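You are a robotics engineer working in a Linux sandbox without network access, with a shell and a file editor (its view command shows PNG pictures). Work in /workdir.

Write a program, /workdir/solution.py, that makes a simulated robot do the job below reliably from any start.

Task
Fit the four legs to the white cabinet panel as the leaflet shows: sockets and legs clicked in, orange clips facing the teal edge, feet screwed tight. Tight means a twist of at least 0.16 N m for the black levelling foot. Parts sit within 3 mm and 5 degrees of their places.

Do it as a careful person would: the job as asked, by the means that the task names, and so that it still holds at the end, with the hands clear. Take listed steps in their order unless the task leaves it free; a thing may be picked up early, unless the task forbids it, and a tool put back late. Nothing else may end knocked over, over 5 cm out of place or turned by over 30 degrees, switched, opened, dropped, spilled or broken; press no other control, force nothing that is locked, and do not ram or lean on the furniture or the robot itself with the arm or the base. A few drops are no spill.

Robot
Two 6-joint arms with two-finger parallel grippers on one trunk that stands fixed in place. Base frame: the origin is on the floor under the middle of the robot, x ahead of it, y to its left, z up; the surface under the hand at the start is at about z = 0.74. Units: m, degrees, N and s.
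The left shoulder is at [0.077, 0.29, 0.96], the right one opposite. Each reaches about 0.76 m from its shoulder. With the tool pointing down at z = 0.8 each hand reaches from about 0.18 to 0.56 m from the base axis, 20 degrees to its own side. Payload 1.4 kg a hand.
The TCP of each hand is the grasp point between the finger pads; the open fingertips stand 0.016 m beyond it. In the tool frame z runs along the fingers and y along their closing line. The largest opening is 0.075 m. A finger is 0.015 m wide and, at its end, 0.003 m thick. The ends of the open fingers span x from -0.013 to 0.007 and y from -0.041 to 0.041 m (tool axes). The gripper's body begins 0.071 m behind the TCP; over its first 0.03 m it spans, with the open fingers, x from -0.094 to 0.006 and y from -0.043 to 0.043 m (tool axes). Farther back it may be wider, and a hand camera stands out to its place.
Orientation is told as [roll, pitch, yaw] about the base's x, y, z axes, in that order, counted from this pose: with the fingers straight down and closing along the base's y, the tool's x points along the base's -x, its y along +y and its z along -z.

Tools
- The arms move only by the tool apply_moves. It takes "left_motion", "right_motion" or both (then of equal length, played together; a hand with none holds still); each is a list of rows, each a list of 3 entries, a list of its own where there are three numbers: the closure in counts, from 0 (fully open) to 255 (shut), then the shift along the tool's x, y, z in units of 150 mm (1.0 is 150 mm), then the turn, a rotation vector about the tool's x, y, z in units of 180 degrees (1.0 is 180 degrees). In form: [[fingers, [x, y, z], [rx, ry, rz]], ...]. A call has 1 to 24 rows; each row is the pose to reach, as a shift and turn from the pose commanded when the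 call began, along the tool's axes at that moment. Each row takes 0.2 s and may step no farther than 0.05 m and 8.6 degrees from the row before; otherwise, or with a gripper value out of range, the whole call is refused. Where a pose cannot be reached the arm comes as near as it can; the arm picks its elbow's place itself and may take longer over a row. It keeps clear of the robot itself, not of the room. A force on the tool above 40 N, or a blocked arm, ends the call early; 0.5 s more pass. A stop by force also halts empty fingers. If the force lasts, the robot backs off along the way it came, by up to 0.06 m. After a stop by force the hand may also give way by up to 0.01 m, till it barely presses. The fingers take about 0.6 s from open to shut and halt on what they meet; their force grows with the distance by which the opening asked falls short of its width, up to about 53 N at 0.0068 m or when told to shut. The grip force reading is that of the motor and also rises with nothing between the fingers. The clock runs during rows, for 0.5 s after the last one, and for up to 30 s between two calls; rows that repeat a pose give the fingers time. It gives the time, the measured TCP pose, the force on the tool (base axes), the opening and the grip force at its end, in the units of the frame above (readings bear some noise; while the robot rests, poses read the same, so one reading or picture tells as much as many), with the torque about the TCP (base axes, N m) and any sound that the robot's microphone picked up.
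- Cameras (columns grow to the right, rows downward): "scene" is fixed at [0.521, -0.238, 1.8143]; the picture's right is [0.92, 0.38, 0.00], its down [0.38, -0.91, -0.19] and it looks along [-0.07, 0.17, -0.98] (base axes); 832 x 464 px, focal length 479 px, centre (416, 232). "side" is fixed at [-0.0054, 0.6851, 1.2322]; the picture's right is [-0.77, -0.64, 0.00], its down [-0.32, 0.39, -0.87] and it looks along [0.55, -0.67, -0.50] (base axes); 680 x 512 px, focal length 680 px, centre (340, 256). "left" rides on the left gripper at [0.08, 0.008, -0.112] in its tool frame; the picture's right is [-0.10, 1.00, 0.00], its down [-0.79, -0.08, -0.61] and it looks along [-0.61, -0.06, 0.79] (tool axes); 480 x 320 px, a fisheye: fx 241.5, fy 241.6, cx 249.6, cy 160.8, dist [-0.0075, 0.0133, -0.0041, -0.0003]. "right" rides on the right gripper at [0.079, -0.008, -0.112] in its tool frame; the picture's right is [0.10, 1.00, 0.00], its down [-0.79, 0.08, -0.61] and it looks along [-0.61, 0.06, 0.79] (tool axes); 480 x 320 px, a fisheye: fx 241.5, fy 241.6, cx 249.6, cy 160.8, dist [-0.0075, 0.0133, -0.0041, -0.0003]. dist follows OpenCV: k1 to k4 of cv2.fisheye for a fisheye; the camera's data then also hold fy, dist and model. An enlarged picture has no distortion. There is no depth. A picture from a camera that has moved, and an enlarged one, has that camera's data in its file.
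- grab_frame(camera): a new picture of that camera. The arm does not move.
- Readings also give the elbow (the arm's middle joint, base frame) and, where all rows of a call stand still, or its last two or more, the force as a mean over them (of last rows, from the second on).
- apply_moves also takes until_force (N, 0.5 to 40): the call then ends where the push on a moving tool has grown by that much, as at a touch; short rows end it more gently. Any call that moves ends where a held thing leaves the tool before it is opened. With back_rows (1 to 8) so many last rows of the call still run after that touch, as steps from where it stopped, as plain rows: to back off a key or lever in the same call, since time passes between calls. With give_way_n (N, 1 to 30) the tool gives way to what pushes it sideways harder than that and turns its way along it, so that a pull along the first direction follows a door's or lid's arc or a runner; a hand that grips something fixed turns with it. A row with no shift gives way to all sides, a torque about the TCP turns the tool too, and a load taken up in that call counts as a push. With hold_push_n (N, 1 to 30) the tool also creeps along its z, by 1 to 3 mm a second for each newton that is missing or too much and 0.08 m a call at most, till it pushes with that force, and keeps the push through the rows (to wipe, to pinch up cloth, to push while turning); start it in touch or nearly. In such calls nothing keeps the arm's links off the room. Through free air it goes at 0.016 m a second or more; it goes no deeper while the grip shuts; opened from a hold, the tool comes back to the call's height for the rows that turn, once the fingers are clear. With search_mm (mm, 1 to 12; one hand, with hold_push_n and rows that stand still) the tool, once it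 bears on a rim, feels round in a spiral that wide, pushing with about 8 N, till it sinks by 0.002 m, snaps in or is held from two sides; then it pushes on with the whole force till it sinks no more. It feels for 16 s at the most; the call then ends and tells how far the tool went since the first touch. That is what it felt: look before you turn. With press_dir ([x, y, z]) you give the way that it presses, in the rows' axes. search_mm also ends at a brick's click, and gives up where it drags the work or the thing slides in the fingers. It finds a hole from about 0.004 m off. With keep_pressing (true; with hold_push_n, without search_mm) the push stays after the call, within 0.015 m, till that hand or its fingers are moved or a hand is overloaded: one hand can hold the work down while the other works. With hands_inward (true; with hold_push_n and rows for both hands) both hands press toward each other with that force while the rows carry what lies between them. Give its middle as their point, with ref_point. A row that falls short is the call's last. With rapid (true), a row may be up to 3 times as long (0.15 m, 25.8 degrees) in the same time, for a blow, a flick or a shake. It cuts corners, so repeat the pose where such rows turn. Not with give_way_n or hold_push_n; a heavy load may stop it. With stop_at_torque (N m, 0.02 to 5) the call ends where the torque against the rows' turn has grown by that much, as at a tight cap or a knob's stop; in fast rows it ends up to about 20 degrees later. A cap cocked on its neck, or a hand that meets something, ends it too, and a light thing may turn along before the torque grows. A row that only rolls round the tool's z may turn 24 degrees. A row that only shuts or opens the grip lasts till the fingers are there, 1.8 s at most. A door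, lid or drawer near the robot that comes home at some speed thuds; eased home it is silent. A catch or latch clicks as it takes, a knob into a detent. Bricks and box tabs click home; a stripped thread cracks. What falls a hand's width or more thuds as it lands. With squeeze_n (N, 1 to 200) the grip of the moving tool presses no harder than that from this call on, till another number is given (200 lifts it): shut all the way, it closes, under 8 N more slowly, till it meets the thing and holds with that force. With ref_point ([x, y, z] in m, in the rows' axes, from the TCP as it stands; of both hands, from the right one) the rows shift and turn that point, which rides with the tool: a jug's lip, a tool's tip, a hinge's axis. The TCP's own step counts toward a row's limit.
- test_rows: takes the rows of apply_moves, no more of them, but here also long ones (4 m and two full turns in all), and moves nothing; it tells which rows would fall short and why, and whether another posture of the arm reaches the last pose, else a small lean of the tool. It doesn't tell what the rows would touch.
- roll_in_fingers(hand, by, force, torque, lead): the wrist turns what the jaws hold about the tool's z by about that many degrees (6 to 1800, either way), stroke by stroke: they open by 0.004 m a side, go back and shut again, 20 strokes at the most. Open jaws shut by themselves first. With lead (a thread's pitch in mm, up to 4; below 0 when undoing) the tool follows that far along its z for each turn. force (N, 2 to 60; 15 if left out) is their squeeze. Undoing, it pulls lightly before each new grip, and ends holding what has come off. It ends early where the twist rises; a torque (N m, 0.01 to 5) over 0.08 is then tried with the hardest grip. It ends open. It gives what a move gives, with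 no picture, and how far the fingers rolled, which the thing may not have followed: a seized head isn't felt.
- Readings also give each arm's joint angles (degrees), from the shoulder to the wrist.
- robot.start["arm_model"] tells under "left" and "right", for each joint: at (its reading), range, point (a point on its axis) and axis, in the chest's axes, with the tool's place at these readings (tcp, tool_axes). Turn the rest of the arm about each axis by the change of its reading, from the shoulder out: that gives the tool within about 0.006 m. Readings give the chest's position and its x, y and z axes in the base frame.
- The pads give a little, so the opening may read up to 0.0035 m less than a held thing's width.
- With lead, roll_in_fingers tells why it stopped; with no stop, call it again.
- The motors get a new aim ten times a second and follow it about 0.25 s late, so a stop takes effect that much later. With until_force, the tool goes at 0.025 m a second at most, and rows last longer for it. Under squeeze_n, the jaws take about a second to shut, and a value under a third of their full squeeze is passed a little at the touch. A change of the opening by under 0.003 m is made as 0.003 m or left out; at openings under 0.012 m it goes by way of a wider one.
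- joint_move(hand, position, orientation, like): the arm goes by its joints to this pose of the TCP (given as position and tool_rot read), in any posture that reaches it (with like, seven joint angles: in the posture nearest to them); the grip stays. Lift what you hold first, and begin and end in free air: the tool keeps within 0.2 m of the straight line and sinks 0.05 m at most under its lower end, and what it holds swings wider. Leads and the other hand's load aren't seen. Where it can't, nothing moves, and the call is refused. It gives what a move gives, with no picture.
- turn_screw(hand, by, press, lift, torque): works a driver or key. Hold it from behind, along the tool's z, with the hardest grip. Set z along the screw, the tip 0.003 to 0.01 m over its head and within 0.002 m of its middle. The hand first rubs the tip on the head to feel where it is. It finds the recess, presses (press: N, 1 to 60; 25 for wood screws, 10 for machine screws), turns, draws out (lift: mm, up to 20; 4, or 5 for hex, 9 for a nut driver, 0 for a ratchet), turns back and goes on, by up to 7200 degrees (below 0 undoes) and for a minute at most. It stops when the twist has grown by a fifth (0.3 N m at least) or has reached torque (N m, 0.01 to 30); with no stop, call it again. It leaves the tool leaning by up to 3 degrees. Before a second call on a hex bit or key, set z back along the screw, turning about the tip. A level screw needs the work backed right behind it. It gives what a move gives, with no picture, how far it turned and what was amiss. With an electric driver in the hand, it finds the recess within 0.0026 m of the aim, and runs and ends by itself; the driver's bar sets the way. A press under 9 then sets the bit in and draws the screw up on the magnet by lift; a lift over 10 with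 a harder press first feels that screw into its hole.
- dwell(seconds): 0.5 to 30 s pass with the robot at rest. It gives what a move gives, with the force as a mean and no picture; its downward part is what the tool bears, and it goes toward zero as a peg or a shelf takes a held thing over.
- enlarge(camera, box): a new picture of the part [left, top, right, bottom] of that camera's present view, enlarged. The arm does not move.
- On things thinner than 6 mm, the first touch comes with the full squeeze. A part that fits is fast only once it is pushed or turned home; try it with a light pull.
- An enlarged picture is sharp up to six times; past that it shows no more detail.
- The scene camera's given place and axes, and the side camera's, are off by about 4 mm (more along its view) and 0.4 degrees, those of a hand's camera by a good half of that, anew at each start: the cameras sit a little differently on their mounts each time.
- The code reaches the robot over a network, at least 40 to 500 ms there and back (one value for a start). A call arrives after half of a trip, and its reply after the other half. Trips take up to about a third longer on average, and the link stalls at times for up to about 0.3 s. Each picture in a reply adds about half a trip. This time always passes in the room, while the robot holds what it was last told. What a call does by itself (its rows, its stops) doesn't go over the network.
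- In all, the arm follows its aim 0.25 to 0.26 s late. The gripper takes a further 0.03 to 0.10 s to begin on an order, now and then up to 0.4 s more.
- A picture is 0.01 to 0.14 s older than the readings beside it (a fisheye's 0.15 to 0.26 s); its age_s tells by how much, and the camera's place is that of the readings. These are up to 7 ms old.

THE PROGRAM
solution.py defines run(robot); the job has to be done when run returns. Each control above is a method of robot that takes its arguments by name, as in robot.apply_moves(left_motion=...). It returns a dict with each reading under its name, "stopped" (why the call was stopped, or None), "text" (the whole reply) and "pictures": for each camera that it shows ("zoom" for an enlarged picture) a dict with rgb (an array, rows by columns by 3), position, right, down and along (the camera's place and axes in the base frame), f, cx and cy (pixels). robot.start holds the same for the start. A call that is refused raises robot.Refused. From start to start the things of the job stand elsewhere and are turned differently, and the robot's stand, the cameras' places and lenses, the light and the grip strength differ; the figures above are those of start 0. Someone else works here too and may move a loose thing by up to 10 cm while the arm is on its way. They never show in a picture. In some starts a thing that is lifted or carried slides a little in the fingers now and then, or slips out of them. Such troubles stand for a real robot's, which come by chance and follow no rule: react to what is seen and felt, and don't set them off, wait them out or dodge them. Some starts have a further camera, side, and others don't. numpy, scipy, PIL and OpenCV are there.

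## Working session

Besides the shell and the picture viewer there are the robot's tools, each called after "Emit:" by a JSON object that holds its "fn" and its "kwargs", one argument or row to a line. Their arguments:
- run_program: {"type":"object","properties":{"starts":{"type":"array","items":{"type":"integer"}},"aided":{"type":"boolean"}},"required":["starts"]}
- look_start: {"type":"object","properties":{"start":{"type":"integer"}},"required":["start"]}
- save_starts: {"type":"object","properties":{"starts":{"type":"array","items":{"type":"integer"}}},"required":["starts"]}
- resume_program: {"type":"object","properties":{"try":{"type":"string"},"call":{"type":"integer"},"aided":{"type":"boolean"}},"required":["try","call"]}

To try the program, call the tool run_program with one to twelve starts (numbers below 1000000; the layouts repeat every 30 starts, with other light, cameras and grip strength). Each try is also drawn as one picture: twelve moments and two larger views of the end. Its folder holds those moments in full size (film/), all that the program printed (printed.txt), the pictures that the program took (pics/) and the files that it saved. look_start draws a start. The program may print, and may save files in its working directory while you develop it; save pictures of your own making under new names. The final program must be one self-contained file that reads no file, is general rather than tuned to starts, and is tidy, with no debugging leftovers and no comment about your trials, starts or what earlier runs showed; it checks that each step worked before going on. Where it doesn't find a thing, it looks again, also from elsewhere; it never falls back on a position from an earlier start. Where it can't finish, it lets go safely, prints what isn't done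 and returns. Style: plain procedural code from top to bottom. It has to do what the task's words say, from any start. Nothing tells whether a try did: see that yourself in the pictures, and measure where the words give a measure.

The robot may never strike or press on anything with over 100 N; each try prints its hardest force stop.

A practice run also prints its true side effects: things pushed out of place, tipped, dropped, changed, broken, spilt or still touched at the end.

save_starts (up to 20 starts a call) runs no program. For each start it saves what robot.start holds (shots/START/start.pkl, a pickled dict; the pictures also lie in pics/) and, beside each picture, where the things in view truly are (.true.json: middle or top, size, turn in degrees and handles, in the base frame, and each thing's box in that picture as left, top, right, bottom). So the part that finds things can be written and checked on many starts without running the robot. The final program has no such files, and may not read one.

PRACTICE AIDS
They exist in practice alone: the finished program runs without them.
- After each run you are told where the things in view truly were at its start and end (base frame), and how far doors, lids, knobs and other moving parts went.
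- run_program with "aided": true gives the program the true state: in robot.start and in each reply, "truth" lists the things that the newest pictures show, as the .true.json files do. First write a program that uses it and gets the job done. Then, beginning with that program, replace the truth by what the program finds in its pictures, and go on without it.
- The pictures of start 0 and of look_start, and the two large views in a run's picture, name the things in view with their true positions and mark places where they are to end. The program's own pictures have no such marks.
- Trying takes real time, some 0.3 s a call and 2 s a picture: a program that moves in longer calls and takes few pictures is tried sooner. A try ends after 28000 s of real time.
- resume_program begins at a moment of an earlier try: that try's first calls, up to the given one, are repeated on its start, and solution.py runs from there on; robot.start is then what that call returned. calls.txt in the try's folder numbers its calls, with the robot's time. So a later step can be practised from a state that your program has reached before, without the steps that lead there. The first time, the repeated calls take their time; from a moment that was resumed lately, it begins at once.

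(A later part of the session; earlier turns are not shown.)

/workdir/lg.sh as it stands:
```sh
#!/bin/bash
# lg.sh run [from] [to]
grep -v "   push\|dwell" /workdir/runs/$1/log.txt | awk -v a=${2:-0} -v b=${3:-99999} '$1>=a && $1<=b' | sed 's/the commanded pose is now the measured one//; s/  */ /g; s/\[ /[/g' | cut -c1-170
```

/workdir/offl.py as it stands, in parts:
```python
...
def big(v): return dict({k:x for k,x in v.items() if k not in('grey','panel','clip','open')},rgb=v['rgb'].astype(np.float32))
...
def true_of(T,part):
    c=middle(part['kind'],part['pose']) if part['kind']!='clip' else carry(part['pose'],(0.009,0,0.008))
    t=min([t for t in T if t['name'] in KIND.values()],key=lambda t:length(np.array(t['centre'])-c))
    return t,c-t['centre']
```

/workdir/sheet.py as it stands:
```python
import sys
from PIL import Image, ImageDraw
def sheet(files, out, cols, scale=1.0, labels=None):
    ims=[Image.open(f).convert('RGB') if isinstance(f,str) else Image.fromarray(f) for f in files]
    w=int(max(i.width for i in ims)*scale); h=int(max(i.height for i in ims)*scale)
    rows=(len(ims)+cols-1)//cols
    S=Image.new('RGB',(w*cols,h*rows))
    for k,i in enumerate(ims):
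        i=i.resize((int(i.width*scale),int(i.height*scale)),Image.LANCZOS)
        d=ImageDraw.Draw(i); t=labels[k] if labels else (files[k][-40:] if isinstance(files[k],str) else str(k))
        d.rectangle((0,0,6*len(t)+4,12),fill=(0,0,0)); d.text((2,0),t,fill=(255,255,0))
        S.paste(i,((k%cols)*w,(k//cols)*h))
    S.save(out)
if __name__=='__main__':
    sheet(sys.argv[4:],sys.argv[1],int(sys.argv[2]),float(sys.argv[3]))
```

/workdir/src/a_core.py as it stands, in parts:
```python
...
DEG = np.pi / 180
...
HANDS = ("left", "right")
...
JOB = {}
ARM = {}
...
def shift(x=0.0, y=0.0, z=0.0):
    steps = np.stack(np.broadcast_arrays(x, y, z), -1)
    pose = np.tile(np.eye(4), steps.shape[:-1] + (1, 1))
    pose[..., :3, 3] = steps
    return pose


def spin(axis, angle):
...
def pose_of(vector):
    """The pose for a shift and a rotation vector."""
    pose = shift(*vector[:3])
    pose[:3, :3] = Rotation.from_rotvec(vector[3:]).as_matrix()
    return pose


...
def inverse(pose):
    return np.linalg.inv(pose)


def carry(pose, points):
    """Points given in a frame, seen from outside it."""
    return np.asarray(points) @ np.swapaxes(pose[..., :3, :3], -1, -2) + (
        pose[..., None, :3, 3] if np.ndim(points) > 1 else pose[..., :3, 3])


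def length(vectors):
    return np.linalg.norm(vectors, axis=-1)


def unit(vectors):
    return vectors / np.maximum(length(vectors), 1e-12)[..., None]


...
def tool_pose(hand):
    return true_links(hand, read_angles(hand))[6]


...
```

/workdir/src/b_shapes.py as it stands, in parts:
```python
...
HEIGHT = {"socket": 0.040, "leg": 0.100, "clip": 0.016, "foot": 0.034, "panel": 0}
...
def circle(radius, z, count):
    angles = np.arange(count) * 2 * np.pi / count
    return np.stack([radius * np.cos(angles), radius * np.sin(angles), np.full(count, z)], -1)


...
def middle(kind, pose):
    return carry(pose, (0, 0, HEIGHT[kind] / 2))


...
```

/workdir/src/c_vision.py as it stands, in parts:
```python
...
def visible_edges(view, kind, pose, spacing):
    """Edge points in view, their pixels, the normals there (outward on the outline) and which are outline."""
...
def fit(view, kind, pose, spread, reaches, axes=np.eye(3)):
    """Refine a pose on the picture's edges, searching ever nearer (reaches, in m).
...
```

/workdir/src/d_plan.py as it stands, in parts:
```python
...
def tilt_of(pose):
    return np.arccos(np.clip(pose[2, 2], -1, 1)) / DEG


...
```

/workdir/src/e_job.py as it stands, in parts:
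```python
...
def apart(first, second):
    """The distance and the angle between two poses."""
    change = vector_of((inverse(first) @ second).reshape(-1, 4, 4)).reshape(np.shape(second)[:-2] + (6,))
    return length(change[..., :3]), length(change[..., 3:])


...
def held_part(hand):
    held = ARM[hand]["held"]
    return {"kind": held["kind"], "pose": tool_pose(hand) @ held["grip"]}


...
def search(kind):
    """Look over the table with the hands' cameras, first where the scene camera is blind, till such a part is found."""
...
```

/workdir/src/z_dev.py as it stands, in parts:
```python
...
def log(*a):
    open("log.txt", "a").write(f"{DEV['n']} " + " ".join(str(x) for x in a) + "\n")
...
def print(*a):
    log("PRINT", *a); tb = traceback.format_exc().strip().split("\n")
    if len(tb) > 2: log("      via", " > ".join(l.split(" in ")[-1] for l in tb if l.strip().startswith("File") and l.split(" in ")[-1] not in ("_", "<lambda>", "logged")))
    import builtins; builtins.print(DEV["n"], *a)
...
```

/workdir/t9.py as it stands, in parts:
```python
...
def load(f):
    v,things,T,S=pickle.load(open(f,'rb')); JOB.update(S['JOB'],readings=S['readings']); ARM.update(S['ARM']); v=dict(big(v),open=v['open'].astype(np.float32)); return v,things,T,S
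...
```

View /workdir/runs/033_start67/film.png

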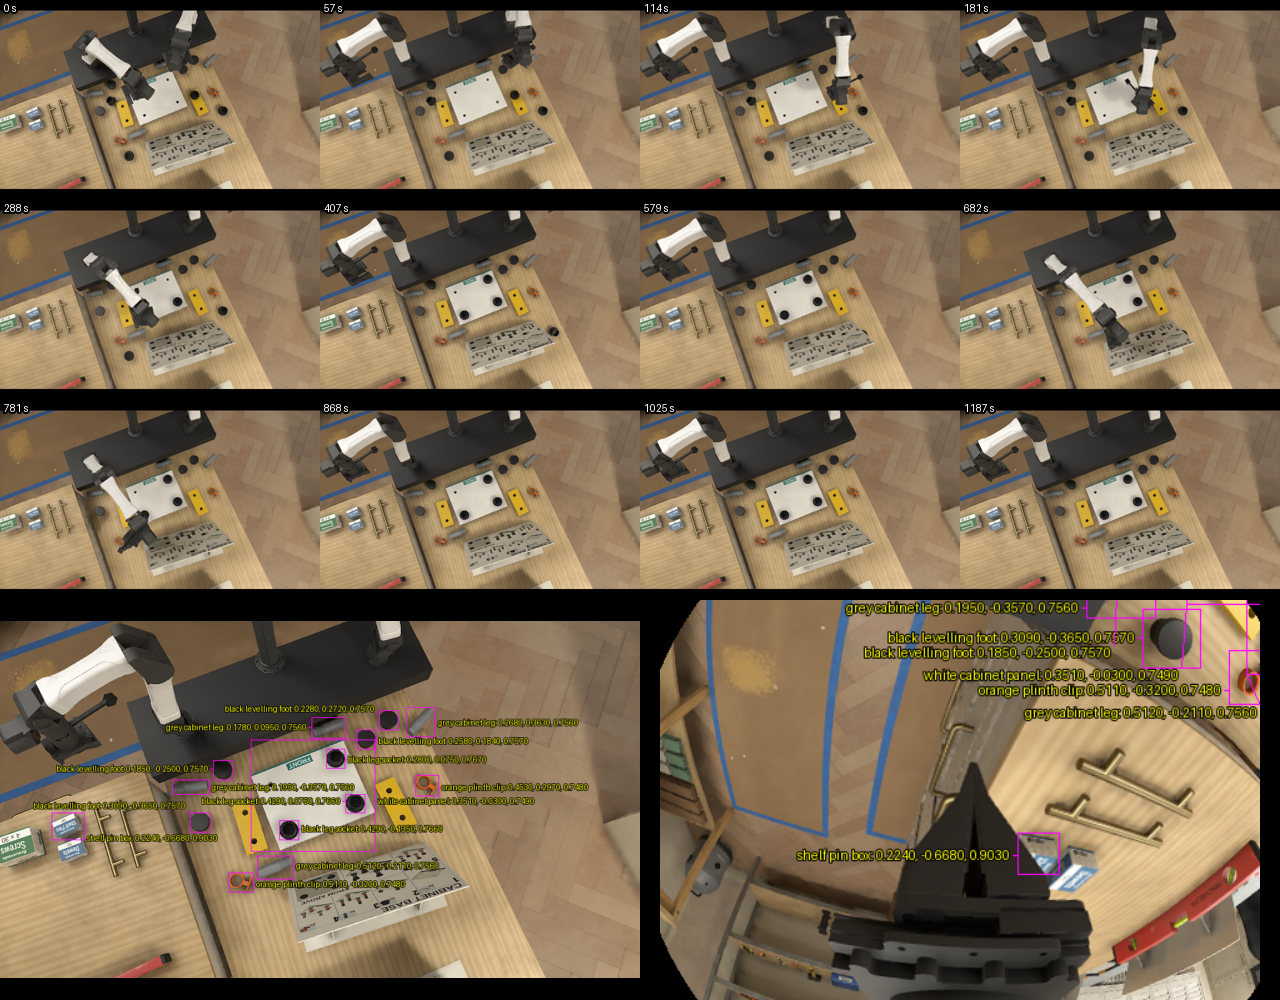

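```bash
cd /workdir && ./lg.sh 033_start61 230 500 | grep -v "via\|STEP\|snap\|sinks"; ./lg.sh 033_start61 615 690 | grep -v "STEP\|snap\|sinks";  ./lg.sh 033_start61 1130 1200 | grep -v "stroke"
```

```text
232 plan right 3.4 [493.3 -247.8 755.6] tilt 92 
237 look_at share 0.81 found 156 moved [0.6 0.6 0.3] 3deg err[-0.2 0.8 -0. ] tilt 89/90
241 shut 0.0313 tilt 14
244 in_hand share 0.98 found 64 moved [-1.1 -0. 0.2] [-0.3 0.1 -0.9] err[-0.3 1.3 0.8] tilt 89/90
247 in_hand share 0.92 found 66 moved [-1. 1.4 2.8] [0.2 -1.3 0.5] err[-0.3 -0.7 -0.6] tilt 2/2
248 at_hole share 0.11 found 18 moved [-0.8 -0.3 -0. ] [-0. -0. 0.2]
248 PRINT Setback: the panel is not where it was.
253 in_hand share 0.97 found 65 moved [-1.3 -1.2 -0.4] [0.1 0.2 0.3] err[3. -1.4 -2.6] tilt 90/90
265 survey ccffflll panel [510. 78.8] 179.7 off [5. 7.8 0. ]
265 plan left 0.5 [477.2 62. 773.2] tilt 87 
268 look_at share 0.82 found 40 moved [1.4 -1.9 0.5] 3deg err[0.7 -1.6 -0.3] tilt 90/90
268 PRINT Setback: the leg is not where it was.
277 survey ccffflll panel [510. 78.8] 179.7 off [5. 7.8 0. ]
277 plan left 3.0 [586.3 242.3 774.7] tilt 90 
279 look_at share 0.35 found 109 moved [-40. 3.3 15.1] 92deg err[-38.7 61.8 -23.2] tilt 2/0
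279 PRINT Setback: the leg is not where it was.
288 survey ccffflll panel [510. 78.8] 179.7 off [5. 7.8 0. ]
291 search []
296 search []
300 search []
302 search []
306 search []
310 search []
314 search []
318 search []
322 search []
326 search []
328 search [('leg', [774.0, 299.0, 756.0], np.float64(0.62))]
332 search []
334 search [('leg', [575.0, -69.0, 774.0], np.float64(0.63))]
339 search []
343 search []
345 search []
345 plan left 3.7 [477.3 62. 773.2] tilt 87 
350 look_at share 0.57 found 35 moved [-5.8 8.4 0.2] 1deg err[-6.6 8.6 -0.6] tilt 87/90
350 PRINT Setback: the leg is not where it was.
359 survey ccffflll panel [510. 78.8] 179.7 off [5. 7.8 0. ]
359 plan left 6.8 [477.3 62. 773.3] tilt 87 
361 look_at share 0.84 found 90 moved [-0.7 -0.6 0.6] 3deg err[-1.4 -0.4 -0.1] tilt 89/90
364 shut 0.0304 tilt 52
367 in_hand share 1.00 found 29 moved [-1.9 -0.2 3. ] [-0.1 0.1 -0. ] err[2.5 -0.6 -0.6] tilt 88/89
370 in_hand share 1.00 found 30 moved [-1.1 -0.3 4.5] [0.1 0.8 0.1] err[1.2 2.3 -4.7] tilt 0/2
371 at_hole share 1.00 found 44 moved [-0.8 -0.2 0.2] [-0.1 0. -0.2] | socket 1.00 21 top [0.6 0.1 0.1] tilt 0.5
376 enters True [-1.7 1.5 -6.6] tilt 37
385 at_hole share 1.00 found 92 moved [0.2 -0.3 0.1] [-0.1 -0. -0.2] | leg 0.87 154 top [3. 0.3 3.3] tilt 2.5
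396 PRINT Setback: the leg does not click in.
405 survey ccfffll panel [509.9 78.8] 179.7 off [4.9 7.8 0. ]
407 at_hole share 1.00 found 85 moved [0.8 -0. 0. ] [0. 0. -0.1] | leg 0.86 151 top [3.6 -0.4 3.6] tilt 4.0
419 PRINT Setback: the leg does not click in.
428 survey ccfffll panel [510. 78.8] 179.7 off [5. 7.8 0. ]
430 at_hole share 1.00 found 98 moved [-0. 0.3 0. ] [0. 0. -0.1] | leg 0.89 151 top [1.5 1.8 3.4] tilt 1.5
436 plan left 5.6 [585.2 242.4 774.7] tilt 90 
440 look_at share 0.53 found 43 moved [-88.2 1.3 14.5] 90deg err[-87.9 59.9 -23.8] tilt 1/0
440 PRINT Setback: the leg is not where it was.
449 survey ccfffll panel [510. 78.8] 179.7 off [5. 7.8 0. ]
449 plan left 5.9 [610.3 446.7 755.4] tilt 91 stage [380. 250.]
451 look_at share 0.89 found 151 moved [2.4 -1.2 -0.6] 0deg err[3.7 -0.3 -1.2] tilt 91/90
458 shut 0.031 tilt 30
462 in_hand share 0.98 found 77 moved [-0.9 -1.2 0.7] [0. -0.3 0.1] err[4. 1.6 -0.3] tilt 90/90
466 plan left 1.3 [380. 300. 756.] tilt 90 
469 look_at share 0.77 found 156 moved [0.3 -1. -0.4] 1deg err[2.3 1.2 -0.4] tilt 89/90
472 shut 0.0308 tilt 22
475 in_hand share 1.00 found 64 moved [-2. -0.1 1.6] [-0.3 -0.4 -0.9] err[1.9 0.2 -0.6] tilt 89/90
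477 in_hand share 0.81 found 65 moved [0.7 0.2 -0.6] [0. -0. 0.1] err[1.6 -1.5 -1.6] tilt 1/1
478 at_hole share 0.05 found 20 moved [1.5 0.4 0. ] [0. 0. -0.3]
478 PRINT Setback: the panel is not where it was.
482 in_hand share 1.00 found 63 moved [-0.6 -0.1 0.3] [0.1 0. 0.3] err[0.2 -0.2 -0.2] tilt 90/90
494 survey ccfffll panel [510. 78.8] 179.7 off [5. 7.8 0. ]
494 plan left 2.8 [483.7 83.6 773.4] tilt 88 
497 look_at share 0.80 found 89 moved [0.9 3.7 1.7] 1deg err[0.6 4.5 1. ] tilt 90/90
618 plan left 2.4 [460. 80. 766.] tilt 0 
625 look_at share 0.94 found 151 moved [0.5 1.2 -0.2] 1deg err[-1.4 -0.6 -0.2] tilt 1/0 head -1.1
631 PRINT Setback: the left hand is held up.
631 via persist > fit_part > pick > steer
641 survey cfffl panel [509.9 78.5] 179.8 off [4.9 8.5 0. ]
641 plan left 9.7 [459.5 65.8 765.8] tilt 2 
644 look_at share 0.83 found 164 moved [-0.5 -0.4 0.2] 1deg err[-1. -0.4 -0.5] tilt 1/0 head -0.9
652 PRINT Setback: the left hand is held up.
652 via persist > fit_part > pick > steer
662 survey cfffl panel [509.9 78.5] 179.8 off [4.9 8.5 0. ]
662 plan left 10.8 [461.5 56.8 765.8] tilt 3 
665 look_at share 0.82 found 173 moved [-1.4 -0.6 -0.3] 1deg err[-1.8 -0.7 -0.9] tilt 2/0 head -1.3
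671 PRINT Setback: the left hand is held up.
671 via persist > fit_part > pick > steer
681 survey cfffl panel [509.9 78.5] 179.8 off [4.9 8.5 0. ]
684 search []
689 search []
1144 ! stopped in row 9 (right hand): the torque grew by the amount asked; 
1152 ! stopped in row 3 (right hand): the torque grew by the amount asked; 
1157 turned 1075
1157 STEP ('foot', 2) t 2472
1163 search []
1165 search []
1170 search []
1172 search []
1176 search [('leg', [440.0, 228.0, 756.0], np.float64(0.6))]
1178 search []
1180 search []
1182 search [('leg', [383.0, 116.0, 776.0], np.float64(0.68))]
1184 search [('leg', [481.0, 245.0, 774.0], np.float64(0.64))]
1189 search []
1193 search []
1193 PRINT Setback: no foot can be reached.
1193 via persist > fit_part > choose
```

```bash
cd /workdir && python sheet.py v/a.jpg 4 0.55 runs/033_start61/z_0248_hole.jpg runs/033_start61/z_0478_hole.jpg runs/033_start61/z_0268_at.jpg runs/033_start61/z_0350_at.jpg runs/033_start61/z_0625_at.jpg runs/033_start61/z_0644_at.jpg runs/033_start61/z_0385_hole.jpg runs/033_start61/z_0407_hole.jpg; python -c "
from PIL import Image
im=Image.open('runs/033_start61/z_0277_survey.jpg'); print(im.size); im.resize((im.width*2//3,im.height*2//3)).save('v/b.jpg')"
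```

```text
(1857, 1036)
```

View /workdir/v/a.jpg

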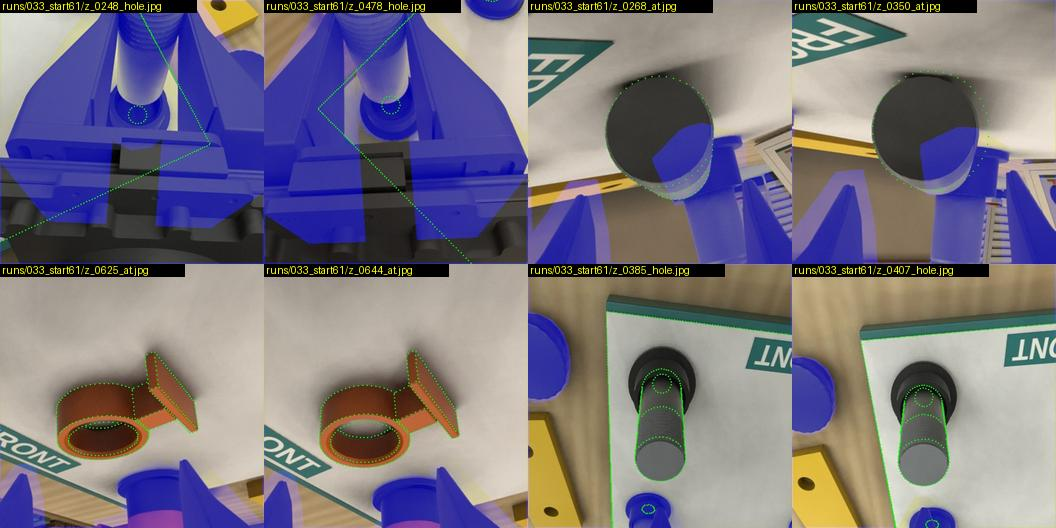

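View /workdir/v/b.jpg

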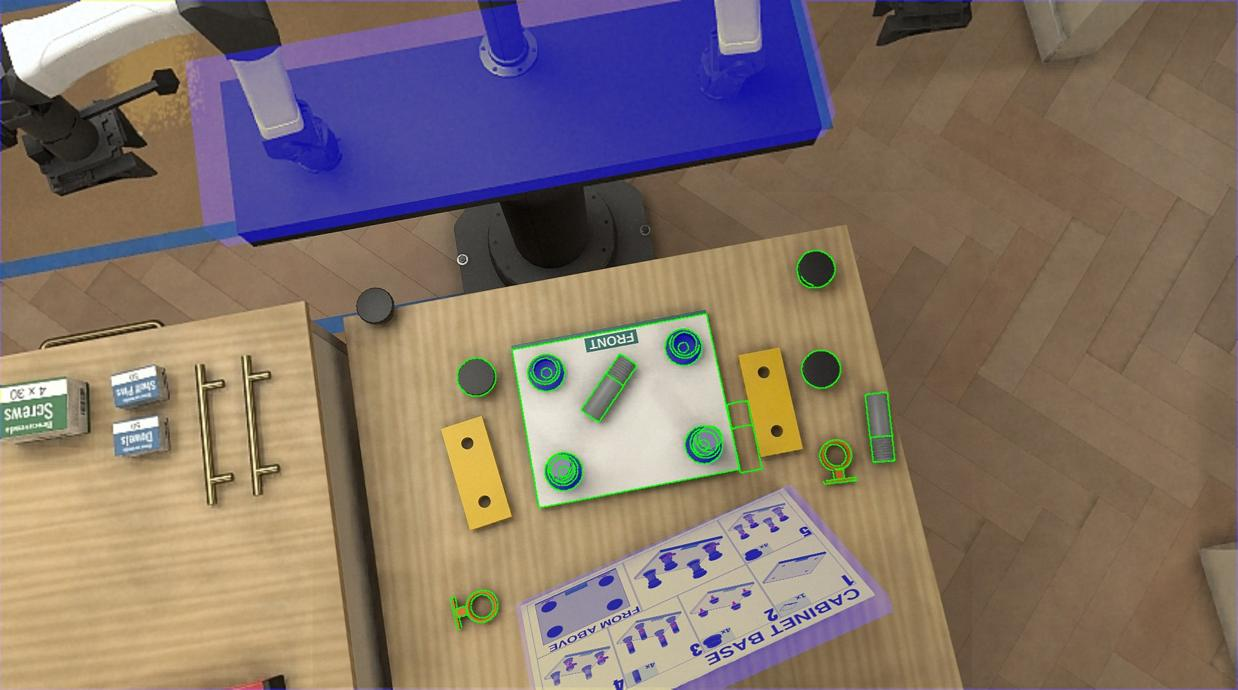

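```bash
cd /workdir && cat rs.py; ls runs/033_start61/pics | head -20 | tr '\n' ' '; f() { ./lg.sh 033_start$1 $2 $3 | grep -v "STEP\|snap\|survey"; echo ----; }; f 62 228 250; f 62 296 324; f 62 335 360;  f 62 540 600; f 62 633 712
```

```text
# replay a survey from a run's pics folder
from offl import *
import offl, json, os
from PIL import Image
def pic(f):
    d=json.load(open(f[:-4]+'.json')); d['rgb']=np.array(Image.open(f).convert('RGB')); return d
def replay(run, which=0, state=None):
    fs=sorted(glob.glob(f'runs/{run}/pics/*.png'),key=lambda f:int(os.path.basename(f).split('_')[0])); sc=[k for k,f in enumerate(fs) if f.endswith('_scene.png') and not os.path.basename(f).startswith('000')]
    k=sc[which]; whole=pic(fs[k]); tiles=[]
    for f in fs[k+1:]:
        p=pic(f)
        if not f.endswith('zoom.png') or length(np.array(p['position'])-whole['position'])>1e-3: break
        tiles.append(p)
    JOB.update(scene_lift=0.0,panel={"kind":"panel","pose":np.eye(4)},fixtures=[],loose=[],fitted=[],misses=[],chance=np.random.default_rng(0),setbacks=0)
    if state: JOB.update(state)
    offl.park=lambda h:None
    offl.scene_view=lambda box=None: view_of(whole, shift(z=JOB["scene_lift"]) @ camera_pose(whole))
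    keep={}
    def sharp(w):
        zoom=tiles[0]['f']/w['f']
        v={"rgb": cv2.resize(w["rgb"], None, fx=zoom, fy=zoom), "pose": w["pose"], "f": w["f"] * zoom, "centre": w["centre"] * zoom, "hidden": []}
        for t in tiles: paste(v,view_of(t,w['pose']))
        keep['v']=v; return v
    offl.sharp_scene=sharp
    offl.survey(); return keep['v']
if __name__=='__main__':
    old=offl.match; log=[]
    def m(*a):
        r=old(*a); log.append(r); return r
    offl.match=m
    for run in sys.argv[1:]:
        log.clear(); t0=time.time(); v=replay(run)
        print(run,''.join(sorted(p['kind'][0] for p in JOB['loose'])),np.array(JOB['table']), ' '.join(f"{p['kind'][0]}{p['share']:.2f}" for p in JOB['loose'] if p['share']<0.8))
        L=pickle.load(open('v/layouts.pkl','rb'))[int(run.split('start')[1])%30]['loose']
        for p in JOB['loose']:
            c=middle(p['kind'],p['pose']); t=min(L,key=lambda t:length(middle(t['kind'],t['pose'])-c)); d=length(middle(t['kind'],t['pose'])-c)
            ang=np.arccos(np.clip(p['pose'][:3,2]@t['pose'][:3,2],-1,1))/DEG if p['kind']!='clip' else abs(wrap(heading(p['pose'])-heading(t['pose'])))/DEG
            if d>0.014 or t['kind']!=p['kind'] or abs(tilt_of(p['pose'])-tilt_of(t['pose']))>15 or ang>15 and p['kind'] in('clip',): print('    BAD',p['kind'],c,round(tilt_of(p['pose'])),round(p['share'],2),round(p['merit']),'vs',t['kind'],round(d,3),round(tilt_of(t['pose'])),round(ang))
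        if len(sys.argv)==2:
            for r in log: print('  ',r['kind'],middle(r['kind'],r['pose']),round(tilt_of(r['pose'])),round(r['share'],2),round(r['outline']),round(r['merit']), any(r is p for p in JOB['loose']))
            print(JOB['table']); Image.fromarray(draw(v,JOB['loose'])).save('v/a.png')
000_left.json 000_left.png 000_right.json 000_right.png 000_scene.json 000_scene.png 000_side.json 000_side.png 003_scene.json 003_scene.png 004_zoom.json 004_zoom.png 005_zoom.json 005_zoom.png 006_zoom.json 006_zoom.png 007_zoom.json 007_zoom.png 011_zoom.json 011_zoom.png 231 look_at share 0.81 found 155 moved [-0.7 -2.4 0.2] 1deg err[0.2 -3.1 -0.5] tilt 90/90
236 shut 0.031 tilt 15
239 in_hand share 1.00 found 69 moved [-0.6 1.6 -0.9] [-0.1 -0.2 -0.3] err[-0.3 -1.7 0.3] tilt 91/90
242 in_hand share 0.85 found 67 moved [0.2 -2.1 1.8] [-0. -0.2 -0.2] err[-3.5 1.9 -2.6] tilt 1/0
243 at_hole share 0.56 found 9 moved [-2.9 0.7 0.1] [-0. 0.1 -1.6] | socket 0.14 28 top [0.5 0.4 -0.4] tilt 0.4
243 PRINT Setback: the socket does not stand in its place.
243 via persist > fit_part > insert > look_at_hole > see_fitted
247 in_hand share 0.97 found 65 moved [2.2 1.6 -3.8] [0. 1.2 0. ] err[-1.2 -2.1 0.1] tilt 89/90
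----
300 look_at share 0.88 found 149 moved [2.7 0.3 -0.8] 1deg err[2. -0.7 -1.5] tilt 89/90
307 shut 0.031 tilt 14
312 in_hand share 0.77 found 53 moved [-5.4 -1. 7.3] [-0. 0.7 0.2] err[-2.7 -2.9 -10.3] tilt 90/91
317 plan right 0.5 [400. -20. 774.] tilt 90 
323 look_at share 0.73 found 39 moved [3.2 6.7 1.1] 4deg err[0.7 5.5 1.1] tilt 89/90
323 PRINT Setback: the leg is not where it was.
323 via persist > fit_part > pick > look_at
----
335 plan right 3.8 [403. -19.7 773.3] tilt 92 
338 look_at share 0.88 found 92 moved [-0.1 3.2 3.7] 2deg err[0.4 2.3 3. ] tilt 90/90
342 shut 0.031 tilt 45
345 in_hand share 0.99 found 38 moved [1.6 1.4 -0.3] [0.3 -0.4 0.3] err[1.3 0.1 2.5] tilt 89/89
348 in_hand share 0.86 found 66 moved [-3.3 -1.1 -8.6] [-1.4 -8. -1.4] err[-9.9 -0.1 0.6] tilt 9/1
349 at_hole share 1.00 found 28 moved [-3.8 1.4 0.3] [0.1 0.1 0.2] | socket 1.00 18 top [0.4 -0.3 0. ] tilt 0.1
355 enters False [0. 0.7 0. ] tilt 53
360 enters False [-1.9 -0.8 -0.7] tilt 53
----
540 enters False [-0.8 0.8 2. ] tilt 57
548 enters False [-0.5 0.1 2. ] tilt 57
555 enters False [-0.1 0.8 2.5] tilt 57
556 PRINT Setback: the leg does not go in.
556 via persist > fit_part > insert
561 in_hand share 0.73 found 55 moved [2. -0.4 11.1] [2.6 7.9 3.4] err[3.7 -0.7 4.6] tilt 81/76
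569 ! ["right hand out of reach, approached as far as the arm can: row 1 (row 1: the arm can't take that pose from this posture; short by 0.0 m and 4.0 degrees)"]
580 plan right 3.9 [404.4 -7.2 773.5] tilt 92 
583 look_at share 0.69 found 131 moved [-3.6 -0.7 2.4] 2deg err[-3.7 -1.1 1.9] tilt 90/90
591 shut 0.031 tilt 37
594 in_hand share 1.00 found 70 moved [-2.7 1. 1.9] [0.9 -0.8 1.2] err[0.1 0.3 1.7] tilt 90/89
597 in_hand share 0.96 found 69 moved [1.1 -1.2 2.7] [-0.2 -0.3 -0.3] err[-0.7 -0.3 -3.5] tilt 1/1
598 at_hole share 0.00 found 1 moved [0. 0. 0.] [0. 0. 0.] | socket 1.00 40 top [-0. 0.9 0.1] tilt 0.8
----
635 plan right 0.7 [440. -80. 774.] tilt 90 
637 look_at share 0.83 found 127 moved [3.5 -4.2 2.8] 1deg err[-1. -0.4 2.8] tilt 91/90
642 shut 0.031 tilt 45
644 ! stopped in row 4 (right hand): the held thing left the tool; 
645 PRINT Setback: the right arm stopped: stopped in row 4 (right hand): the held thing left the tool; .
645 via persist > fit_part > pick > steer > nudge > move
656 plan right 0.7 [441.9 -99.9 773.3] tilt 93 
659 look_at share 0.84 found 127 moved [-2.7 -0. 3.4] 3deg err[-2.3 -0.1 2.7] tilt 90/90
667 shut 0.0307 tilt 44
670 in_hand share 0.98 found 36 moved [-1.9 1.3 3.4] [0.4 -0.9 0.4] err[0.5 0.6 2.7] tilt 90/90
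673 in_hand share 0.89 found 73 moved [-1.4 -0.7 -6.5] [-1.2 -7.8 -1.5] err[-1.2 -9.6 0.1] tilt 9/0
674 at_hole share 1.00 found 26 moved [-2.7 -2.5 0.1] [-0. 0. -0.1] | socket 1.00 22 top [0. 0.3 0. ] tilt 0.0
678 enters False [-1.8 -0.2 0.1] tilt 54
682 enters False [-0.9 0.1 -0.7] tilt 54
686 enters False [-0.2 -0.4 -1.2] tilt 54
690 enters False [-0.8 -0.6 -0.4] tilt 54
694 enters False [-1.9 0.2 0.1] tilt 54
699 in_hand share 0.85 found 62 moved [-2.2 0.9 -5.9] [-0.6 -2.6 -0.9] err[-10.2 5.1 0.6] tilt 3/8
700 at_hole share 0.50 found 22 moved [-4.2 1.7 0. ] [0. 0.1 -0.3]
700 PRINT Setback: the panel is not where it was.
700 via persist > fit_part > insert > look_at_hole > look_at_panel
705 in_hand share 0.72 found 38 moved [5.1 -1.2 13. ] [0.7 10.4 0.8] err[-2.2 -8.6 0.7] tilt 80/79
708 PRINT Setback: the right arm does not reach there.
708 via persist > recover > put_down > steer > nudge
----
```

```bash
cd /workdir && R=runs/033_start62; python sheet.py v/a.jpg 4 0.55 $R/z_0243_hole.jpg $R/z_0345_hand.jpg $R/z_0348_hand.jpg $R/z_0349_hole.jpg $R/z_0670_hand.jpg $R/z_0673_hand.jpg $R/z_0699_hand.jpg $R/z_0700_hole.jpg runs/033_start65/z_0062_hand.jpg runs/033_start65/z_0064_hand.jpg $R/z_0598_hole.jpg $R/z_0804_hole.jpg; grep -h "in_hand" runs/033_*/log.txt | python -c "
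import sys,re
n=0;bad=0
for l in sys.stdin:
    m=re.search(r'err\[(.*?)\] tilt (\d+)/(\d+)',l)
    if not m: continue
    n+=1
    if abs(int(m[2])-int(m[3]))>4: bad+=1
print(n,bad)"
```

```text
212 29
```

View /workdir/v/a.jpg

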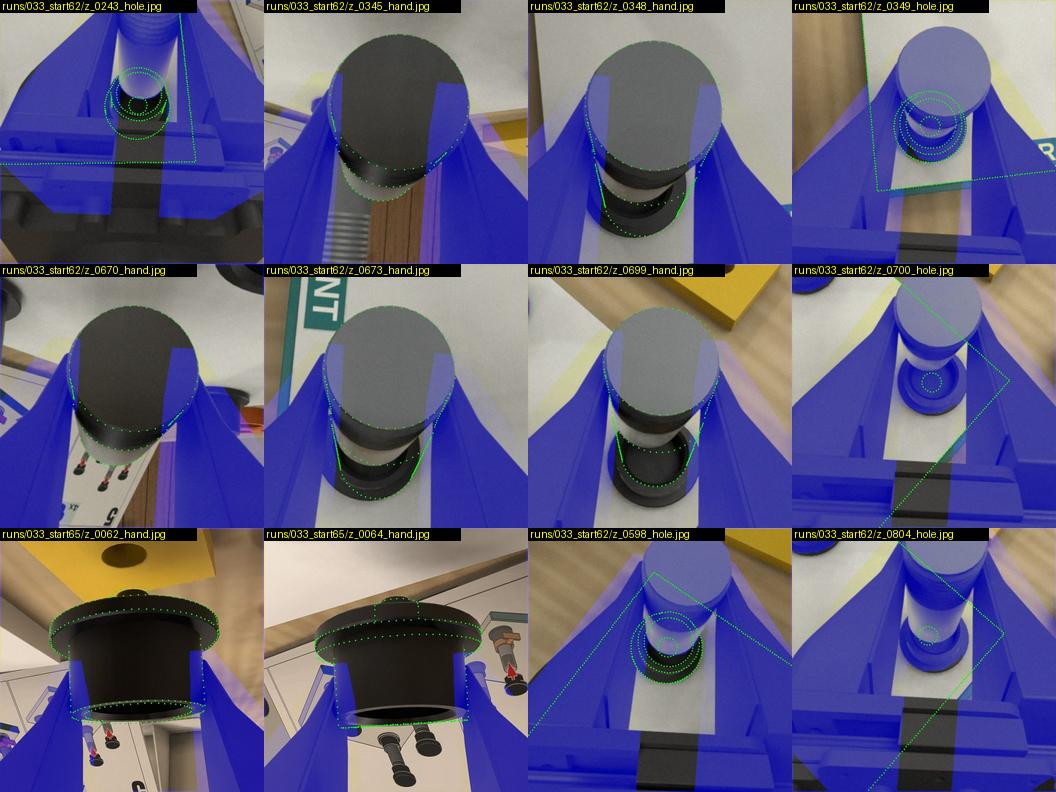

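```bash
cd /workdir && cat > t21.py <<'EOF'
from offl import *
import re
np.set_printoptions(precision=1)
rows=[]
for run in sorted(glob.glob('runs/033_*')):
    logs={int(l.split()[0]):l for l in open(run+'/log.txt') if 'in_hand' in l}
    for f in sorted(glob.glob(run+'/z_*_hand.pkl')):
        v,things,T,S=pickle.load(open(f,'rb')); JOB.update(S['JOB'],readings=S['readings']); ARM.update(S['ARM'])
        hand=[h for h in HANDS if ARM[h]['held']][0]; part=held_part(hand); g=ARM[hand]['held']['grip']
        t,e=true_of(T,part); e=e-S['off']
        eye=carry(inverse(part['pose']),v['pose'][:3,3])-(0,0,HEIGHT[part['kind']]/2)
        ang=np.arccos(unit(eye)[2])/DEG
        dt=tilt_of(part['pose'])-t.get('tilt',0)
        n=int(f[-13:-9]); m=re.search(r'share (\S+) found (\d+) moved (\[.*?\]) (\[.*?\])',logs[n])
        if abs(dt)>3.5 or length(e)>0.0065: print(run[-2:],n,part['kind'],f'view {ang:.0f} tilt {tilt_of(part["pose"]):.0f}/{t.get("tilt")}',e*1000,m[1],m[2],m[3],m[4])
        rows.append((part['kind'],ang,abs(dt)>3.5))
for k in ('socket','leg','clip','foot'):
    for lo,hi in ((0,20),(20,40),(40,70),(70,180)):
        r=[x[2] for x in rows if x[0]==k and lo<=x[1]<hi]; print(k,lo,hi,sum(r),len(r),end=' | ')
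    print()
EOF
python t21.py
```

```text
61 95 socket view 50 tilt 4/0 [ 2.  -1.7  2.1] 0.98 67 [-0.1 -0.5 -0.2] [ 0.   4.4 -0. ]
61 120 socket view 40 tilt 7/0 [-0.9 -0.5  2.1] 0.99 62 [-0.7 -0.8 -0.7] [0.2 7.6 0. ]
61 122 socket view 39 tilt 2/7 [-2.1  0.9  2. ] 0.94 59 [-0.5  0.2 -0.2] [-0.  -1.4  0. ]
61 540 clip view 52 tilt 2/2 [ 3.6 -5.3 -3.4] 0.81 89 [-4.2  0.1  3.5] [-1.3 -2.3  1.1]
62 118 socket view 40 tilt 6/0 [ 0.4 -1.8  2.3] 0.98 60 [-0.7  0.6  0.9] [ 0.   7.1 -0. ]
62 121 socket view 40 tilt 1/5 [-1.1 -0.4  2.2] 1.00 61 [ 0.6 -0.4 -0.1] [ 0.  1. -0.]
62 275 leg view 19 tilt 0/1 [-1.1 -3.9 -5.5] 0.97 65 [-2.4 -1.2 -0.1] [-0.1  0.4 -0.1]
62 312 leg view 120 tilt 90/91 [ -2.7  -2.9 -10.3] 0.77 53 [-5.4 -1.   7.3] [-0.   0.7  0.2]
62 348 leg view 16 tilt 9/1 [-9.9 -0.1  0.6] 0.86 66 [-3.3 -1.1 -8.6] [-1.4 -8.  -1.4]
62 389 leg view 18 tilt 3/8 [-8.9  2.2  0.3] 0.83 59 [-0.6 -1.3 -2.9] [ 0.7 -2.2  1. ]
62 461 leg view 19 tilt 3/11 [-10.9   2.8   1.1] 0.85 57 [-0.2  0.3 -2.5] [-0.3 -2.  -0.5]
62 561 leg view 14 tilt 81/76 [ 3.7 -0.7  4.6] 0.73 55 [ 2.  -0.4 11.1] [2.6 7.9 3.4]
62 673 leg view 17 tilt 9/0 [-1.2 -9.6  0.1] 0.89 73 [-1.4 -0.7 -6.5] [-1.2 -7.8 -1.5]
62 699 leg view 19 tilt 3/8 [-10.2   5.1   0.6] 0.85 62 [-2.2  0.9 -5.9] [-0.6 -2.6 -0.9]
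62 705 leg view 11 tilt 80/79 [-2.2 -8.6  0.7] 0.72 38 [ 5.1 -1.2 13. ] [ 0.7 10.4  0.8]
62 790 leg view 23 tilt 91/90 [-3.1 -6.5  0.1] 0.74 65 [-2.2 -0.3  1.8] [-0.1 -0.8 -0.2]
63 65 socket view 33 tilt 0/7 [ 1.4 -0.3  0.8] 1.00 68 [ 2.  -0.9  0. ] [0.2 0.1 0. ]
63 107 socket view 32 tilt 1/8 [1.4 0.7 0.9] 1.00 66 [-0.4  0.1 -0.1] [ 0. -1.  0.]
63 144 socket view 39 tilt 7/0 [1.3 0.8 2.1] 1.00 59 [-0.4 -0.3 -0.8] [0.2 6.7 0. ]
63 935 foot view 11 tilt 10/0 [3.5 3.5 3. ] 1.00 64 [-0.8  0.7 -4. ] [-0.1 -8.9 -0.1]
63 938 foot view 11 tilt 1/9 [-1.  -1.7  1.5] 1.00 66 [ 0.7 -0.9  1.7] [-0.3  0.1 -0.3]
64 85 socket view 32 tilt 7/0 [ 1.9 -0.   2. ] 1.00 65 [0.5 0.2 1.5] [-0.3  9.1 -0. ]
64 87 socket view 32 tilt 1/8 [ 5.3 -2.6  1.4] 1.00 66 [0.1 0.7 1.7] [-0.1 -0.4 -0. ]
65 64 socket view 82 tilt 10/2 [-2.4 -0.6  0.1] 0.88 148 [-2.  -0.2 -2.1] [ 0.2  8.4 -0.2]
65 157 socket view 50 tilt 0/4 [-2.7 -1.5  1.3] 1.00 68 [-0.5 -0.3 -0.1] [ 0.  -0.4 -0. ]
66 64 socket view 39 tilt 6/0 [ 1.9 -2.5  1.8] 0.95 65 [-0.1 -1.4  1.2] [0.4 7.2 0. ]
66 96 socket view 39 tilt 6/0 [-0.3  0.6  1.9] 1.00 60 [0.8 0.3 0.1] [-0.2  6.  -0. ]
66 218 socket view 82 tilt 37/29 [-0.4  2.8  4.3] 0.87 141 [ 0.2  0.5 -2.2] [ 0.1  6.8 -0.1]
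66 220 socket view 82 tilt 1/7 [-2.1  1.9  4.4] 0.82 141 [-0.   0.2  0.4] [-0.1 -0.1  0.2]
66 260 socket view 82 tilt 1/7 [-1.9  1.6  4.5] 0.84 142 [-0.   0.4 -0.6] [-0.4  0.1  0.5]
66 430 leg view 14 tilt 4/179 [-1.5 -0.  -3.1] 0.85 56 [-1.   0.8 -1.3] [-0.6 -2.5 -0.6]
67 65 socket view 39 tilt 6/0 [-0.9  1.9  2.7] 0.99 58 [-0.6  0.2 -1.9] [-0.5  6.5  0. ]
67 67 socket view 39 tilt 1/6 [-2.4 -0.1  1.4] 0.98 59 [ 0.8  0.2 -0.3] [-0.6  0.3  0. ]
67 124 socket view 44 tilt 5/0 [ 1.5 -1.1  1.9] 0.96 63 [-1.   1.3 -0.5] [-0.1  5.1  0. ]
69 67 socket view 60 tilt 0/0 [8.  4.6 1.1] 1.00 66 [-4.4  0.2 -0.4] [ 0.1 -0.4 -0. ]
69 141 socket view 34 tilt 0/7 [2.2 2.  0.3] 1.00 58 [ 0.4 -0.3  0.3] [ 0.2 -0.1 -0. ]
69 164 socket view 39 tilt 6/0 [-1.6  2.   2.4] 1.00 67 [ 0.7 -1.3  0.3] [ 0.1  7.3 -0. ]
69 167 socket view 38 tilt 1/6 [ 0.5 -0.9  0.8] 0.98 65 [0.2 0.5 0.1] [-0.2 -1.1  0. ]
69 209 leg view 31 tilt 2/2 [ 2.7  2.5 -5.4] 0.94 65 [-3.2 -0.1  1.1] [ 0.2 -1.2  0.6]
69 245 leg view 7 tilt 88/88 [ 3.5  2.5 12.9] 0.86 32 [-0.  -1.3 -1.6] [0.4 1.4 0.4]
69 425 leg view 11 tilt 89/89 [ 5.   5.7 -1. ] 0.89 36 [-4.9  0.4  6.6] [ 0.5 -0.1  0.5]
69 428 leg view 11 tilt 1/1 [ 3.5 -0.6 -6.8] 0.95 40 [ 0.2 -1.1  2.5] [-0.2  0.  -0.2]
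69 585 clip view 77 tilt 3/3 [ 5.7  3.2 -0.8] 1.00 55 [-9.4  0.1  8.2] [-0.1  2.8 -1.1]
socket 0 20 0 2 | socket 20 40 14 27 | socket 40 70 5 32 | socket 70 180 4 8 | 
leg 0 20 7 44 | leg 20 40 0 21 | leg 40 70 0 2 | leg 70 180 0 15 | 
clip 0 20 0 0 | clip 20 40 0 0 | clip 40 70 0 12 | clip 70 180 0 11 | 
foot 0 20 2 6 | foot 20 40 0 12 | foot 40 70 0 20 | foot 70 180 0 0 | 
```

```bash
cd /workdir && cat > t22.py <<'EOF'
from offl import *
np.set_printoptions(precision=1)
ims=[];labs=[]
for name in sys.argv[1:]:
    s,n,sw=name.split(':'); f=f'runs/033_start{s}/z_{int(n):04d}_hand.pkl'
    v,things,T,S=pickle.load(open(f,'rb')); JOB.update(S['JOB'],readings=S['readings']); ARM.update(S['ARM']); v=dict(big(v),open=v['open'].astype(np.float32))
    hand=[h for h in HANDS if ARM[h]['held']][0]; part=held_part(hand); tool=tool_pose(hand); g=ARM[hand]['held']['grip']
    c=middle(part['kind'],g)
    for swing in (0,-float(sw)):
        guess=tool@shift(*c)@spin('y',swing*DEG)@shift(*-c)@g
        r=fit(v,part['kind'],guess,(0.005,0.001,0.005,0.02,0.2,0.02),(0.002,0.002,0.001,0.001),tool[:3,:3])
        im=v['rgb'].copy(); im=(255*(im/255)**0.55).astype(np.uint8)
        for p in visible_edges(v,part['kind'],r['pose'],0.003)[1]: cv2.circle(im,(int(p[0]),int(p[1])),1,(0,255,0),-1)
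        ims.append(im); labs.append(f"{name} tilt {tilt_of(r['pose']):.1f} sh {r['share']:.2f} n {r['outline']} m {r['merit']:.1f}")
sheet(ims,'v/a.jpg',4,0.7,labs)
EOF
python t22.py 61:120:7.6 64:85:9 66:218:6.8 63:935:-8.9
```

```text
(no output)
```

View /workdir/v/a.jpg

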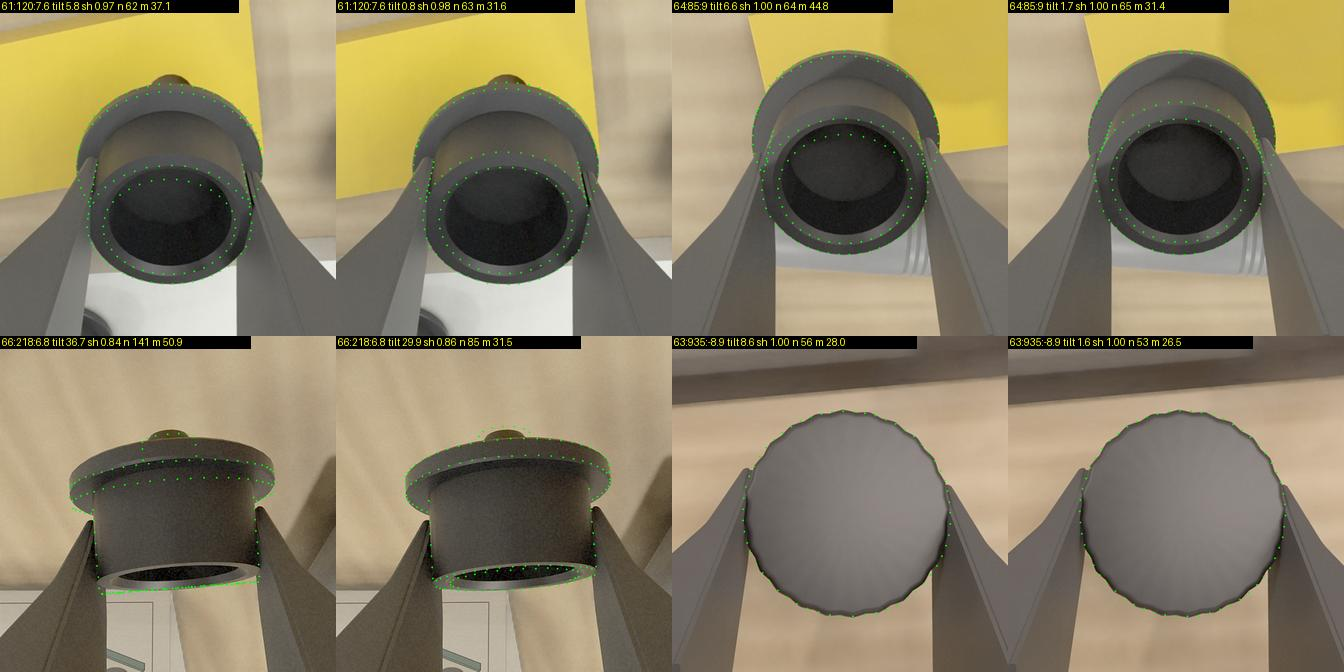

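```bash
cd /workdir && cat > t23.py <<'EOF'
from offl import *
import re
np.set_printoptions(precision=1)
def arr(s): return np.array(s.strip('[]').split(),float)
def run_all(est, pattern='runs/033_*', show=True):
  errs=[]
  for run in sorted(glob.glob(pattern)):
    lines=open(run+'/log.txt').read().split('\n'); fresh=True
    for l in lines:
        if ' shut ' in l: fresh=True
        if 'in_hand' not in l: continue
        n=int(l.split()[0]); f=f'{run}/z_{n:04d}_hand.pkl'
        v,things,T,S=pickle.load(open(f,'rb')); JOB.update(S['JOB'],readings=S['readings']); ARM.update(S['ARM']); v=dict(big(v),open=v['open'].astype(np.float32))
        hand=[h for h in HANDS if ARM[h]['held']][0]; part=held_part(hand); tool=tool_pose(hand); k=part['kind']
        m=re.search(r'share (\S+) found (\d+) moved (\[.*?\]) (\[.*?\])',l)
        if fresh:
            g=ARM[hand]['held']['grip']; c=middle(k,g) if k!='clip' else carry(g,(0.009,0,0.008))
            grip=shift(*c-arr(m[3])/1000)@pose_of(np.r_[0,0,0,-arr(m[4])*DEG])@shift(*-c)@g
        fresh=False
        seen=est(v,k,tool,grip); before=grip
        if seen is not None: grip=inverse(tool)@seen['pose']
        part['pose']=tool@grip; t,e=true_of(T,part); e=e-S['off']; dt=tilt_of(part['pose'])-t.get('tilt',0)
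        if abs(dt)>90: continue
        errs.append((k,abs(dt),length(e)*1000))
        if show and (abs(dt)>3.2 or length(e)>0.007): print(run[-2:],n,k,f'tilt {tilt_of(part["pose"]):.0f}/{t.get("tilt")}',e*1000,seen and f"{seen['share']:.2f} {seen['outline']}",f'{apart(before,grip)[1]/DEG:.1f}',flush=True)
  for k in ('socket','leg','clip','foot'):
    E=np.array([e[1:] for e in errs if e[0]==k]); print(k,len(E),'tilt rms %.2f'%np.sqrt((E[:,0]**2).mean()),'>3.2:',(E[:,0]>3.2).sum(),'pos rms %.2f'%np.sqrt((E[:,1]**2).mean()))
def est(view,kind,tool,grip):
    turn=0.1 if kind=='clip' else 0.02
    guesses=[tool@shift(x,0,z)@spin('y',swing*DEG)@grip for swing in range(-24,25,6) for x,z in ((0,0),(-.007,0),(.007,0),(0,-.007),(0,.007))]
    trials=[fit(view,kind,g,(0.004,0.001,0.004,0.02,0.04,turn),(0.004,0.003,0.002,0.002,0.001,0.001),tool[:3,:3]) for g in guesses]
    def score(p):
        return p['share']-apart(tool@grip,p['pose'])[1]/(60*DEG)-length(middle(kind,p['pose'])-middle(kind,tool@grip))/0.2
    seen=max(trials,key=score)
    return seen if seen['share']>0.55 and seen['outline']>25 else None
if __name__=='__main__': run_all(est)
EOF
time python t23.py
```

```text
61 148 socket tilt 3/0 [0.  0.3 1.3] 1.00 59 1.0
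62 199 leg tilt 85/89 [-2.1  4.1 -1.7] 0.97 35 4.1
62 202 leg tilt 5/1 [ 2.2 -1.7  1.8] 0.94 35 0.4
62 312 leg tilt 95/91 [-1.9 -2.5 -6.4] 0.80 45 5.5
62 705 leg tilt 80/79 [-3.3 -8.4  1. ] 0.95 37 0.2
66 427 leg tilt 89/90 [-5.2  4.   2.8] 0.94 36 1.1
69 67 socket tilt 0/0 [7.9 4.5 1.1] 1.00 66 0.3
69 245 leg tilt 88/88 [ 4.   2.8 12.8] 0.87 31 1.3
69 425 leg tilt 89/89 [ 4.7  5.6 -0.9] 0.92 36 0.7
69 428 leg tilt 1/1 [ 3.5 -0.7 -6.7] 0.93 40 0.4
socket 69 tilt rms 0.82 >3.2: 1 pos rms 3.16
leg 81 tilt rms 1.22 >3.2: 3 pos rms 4.23
clip 23 tilt rms 0.69 >3.2: 0 pos rms 3.16
foot 38 tilt rms 1.54 >3.2: 0 pos rms 2.97
real	2m52.920s
user	2m39.395s
sys	0m0.844s
```

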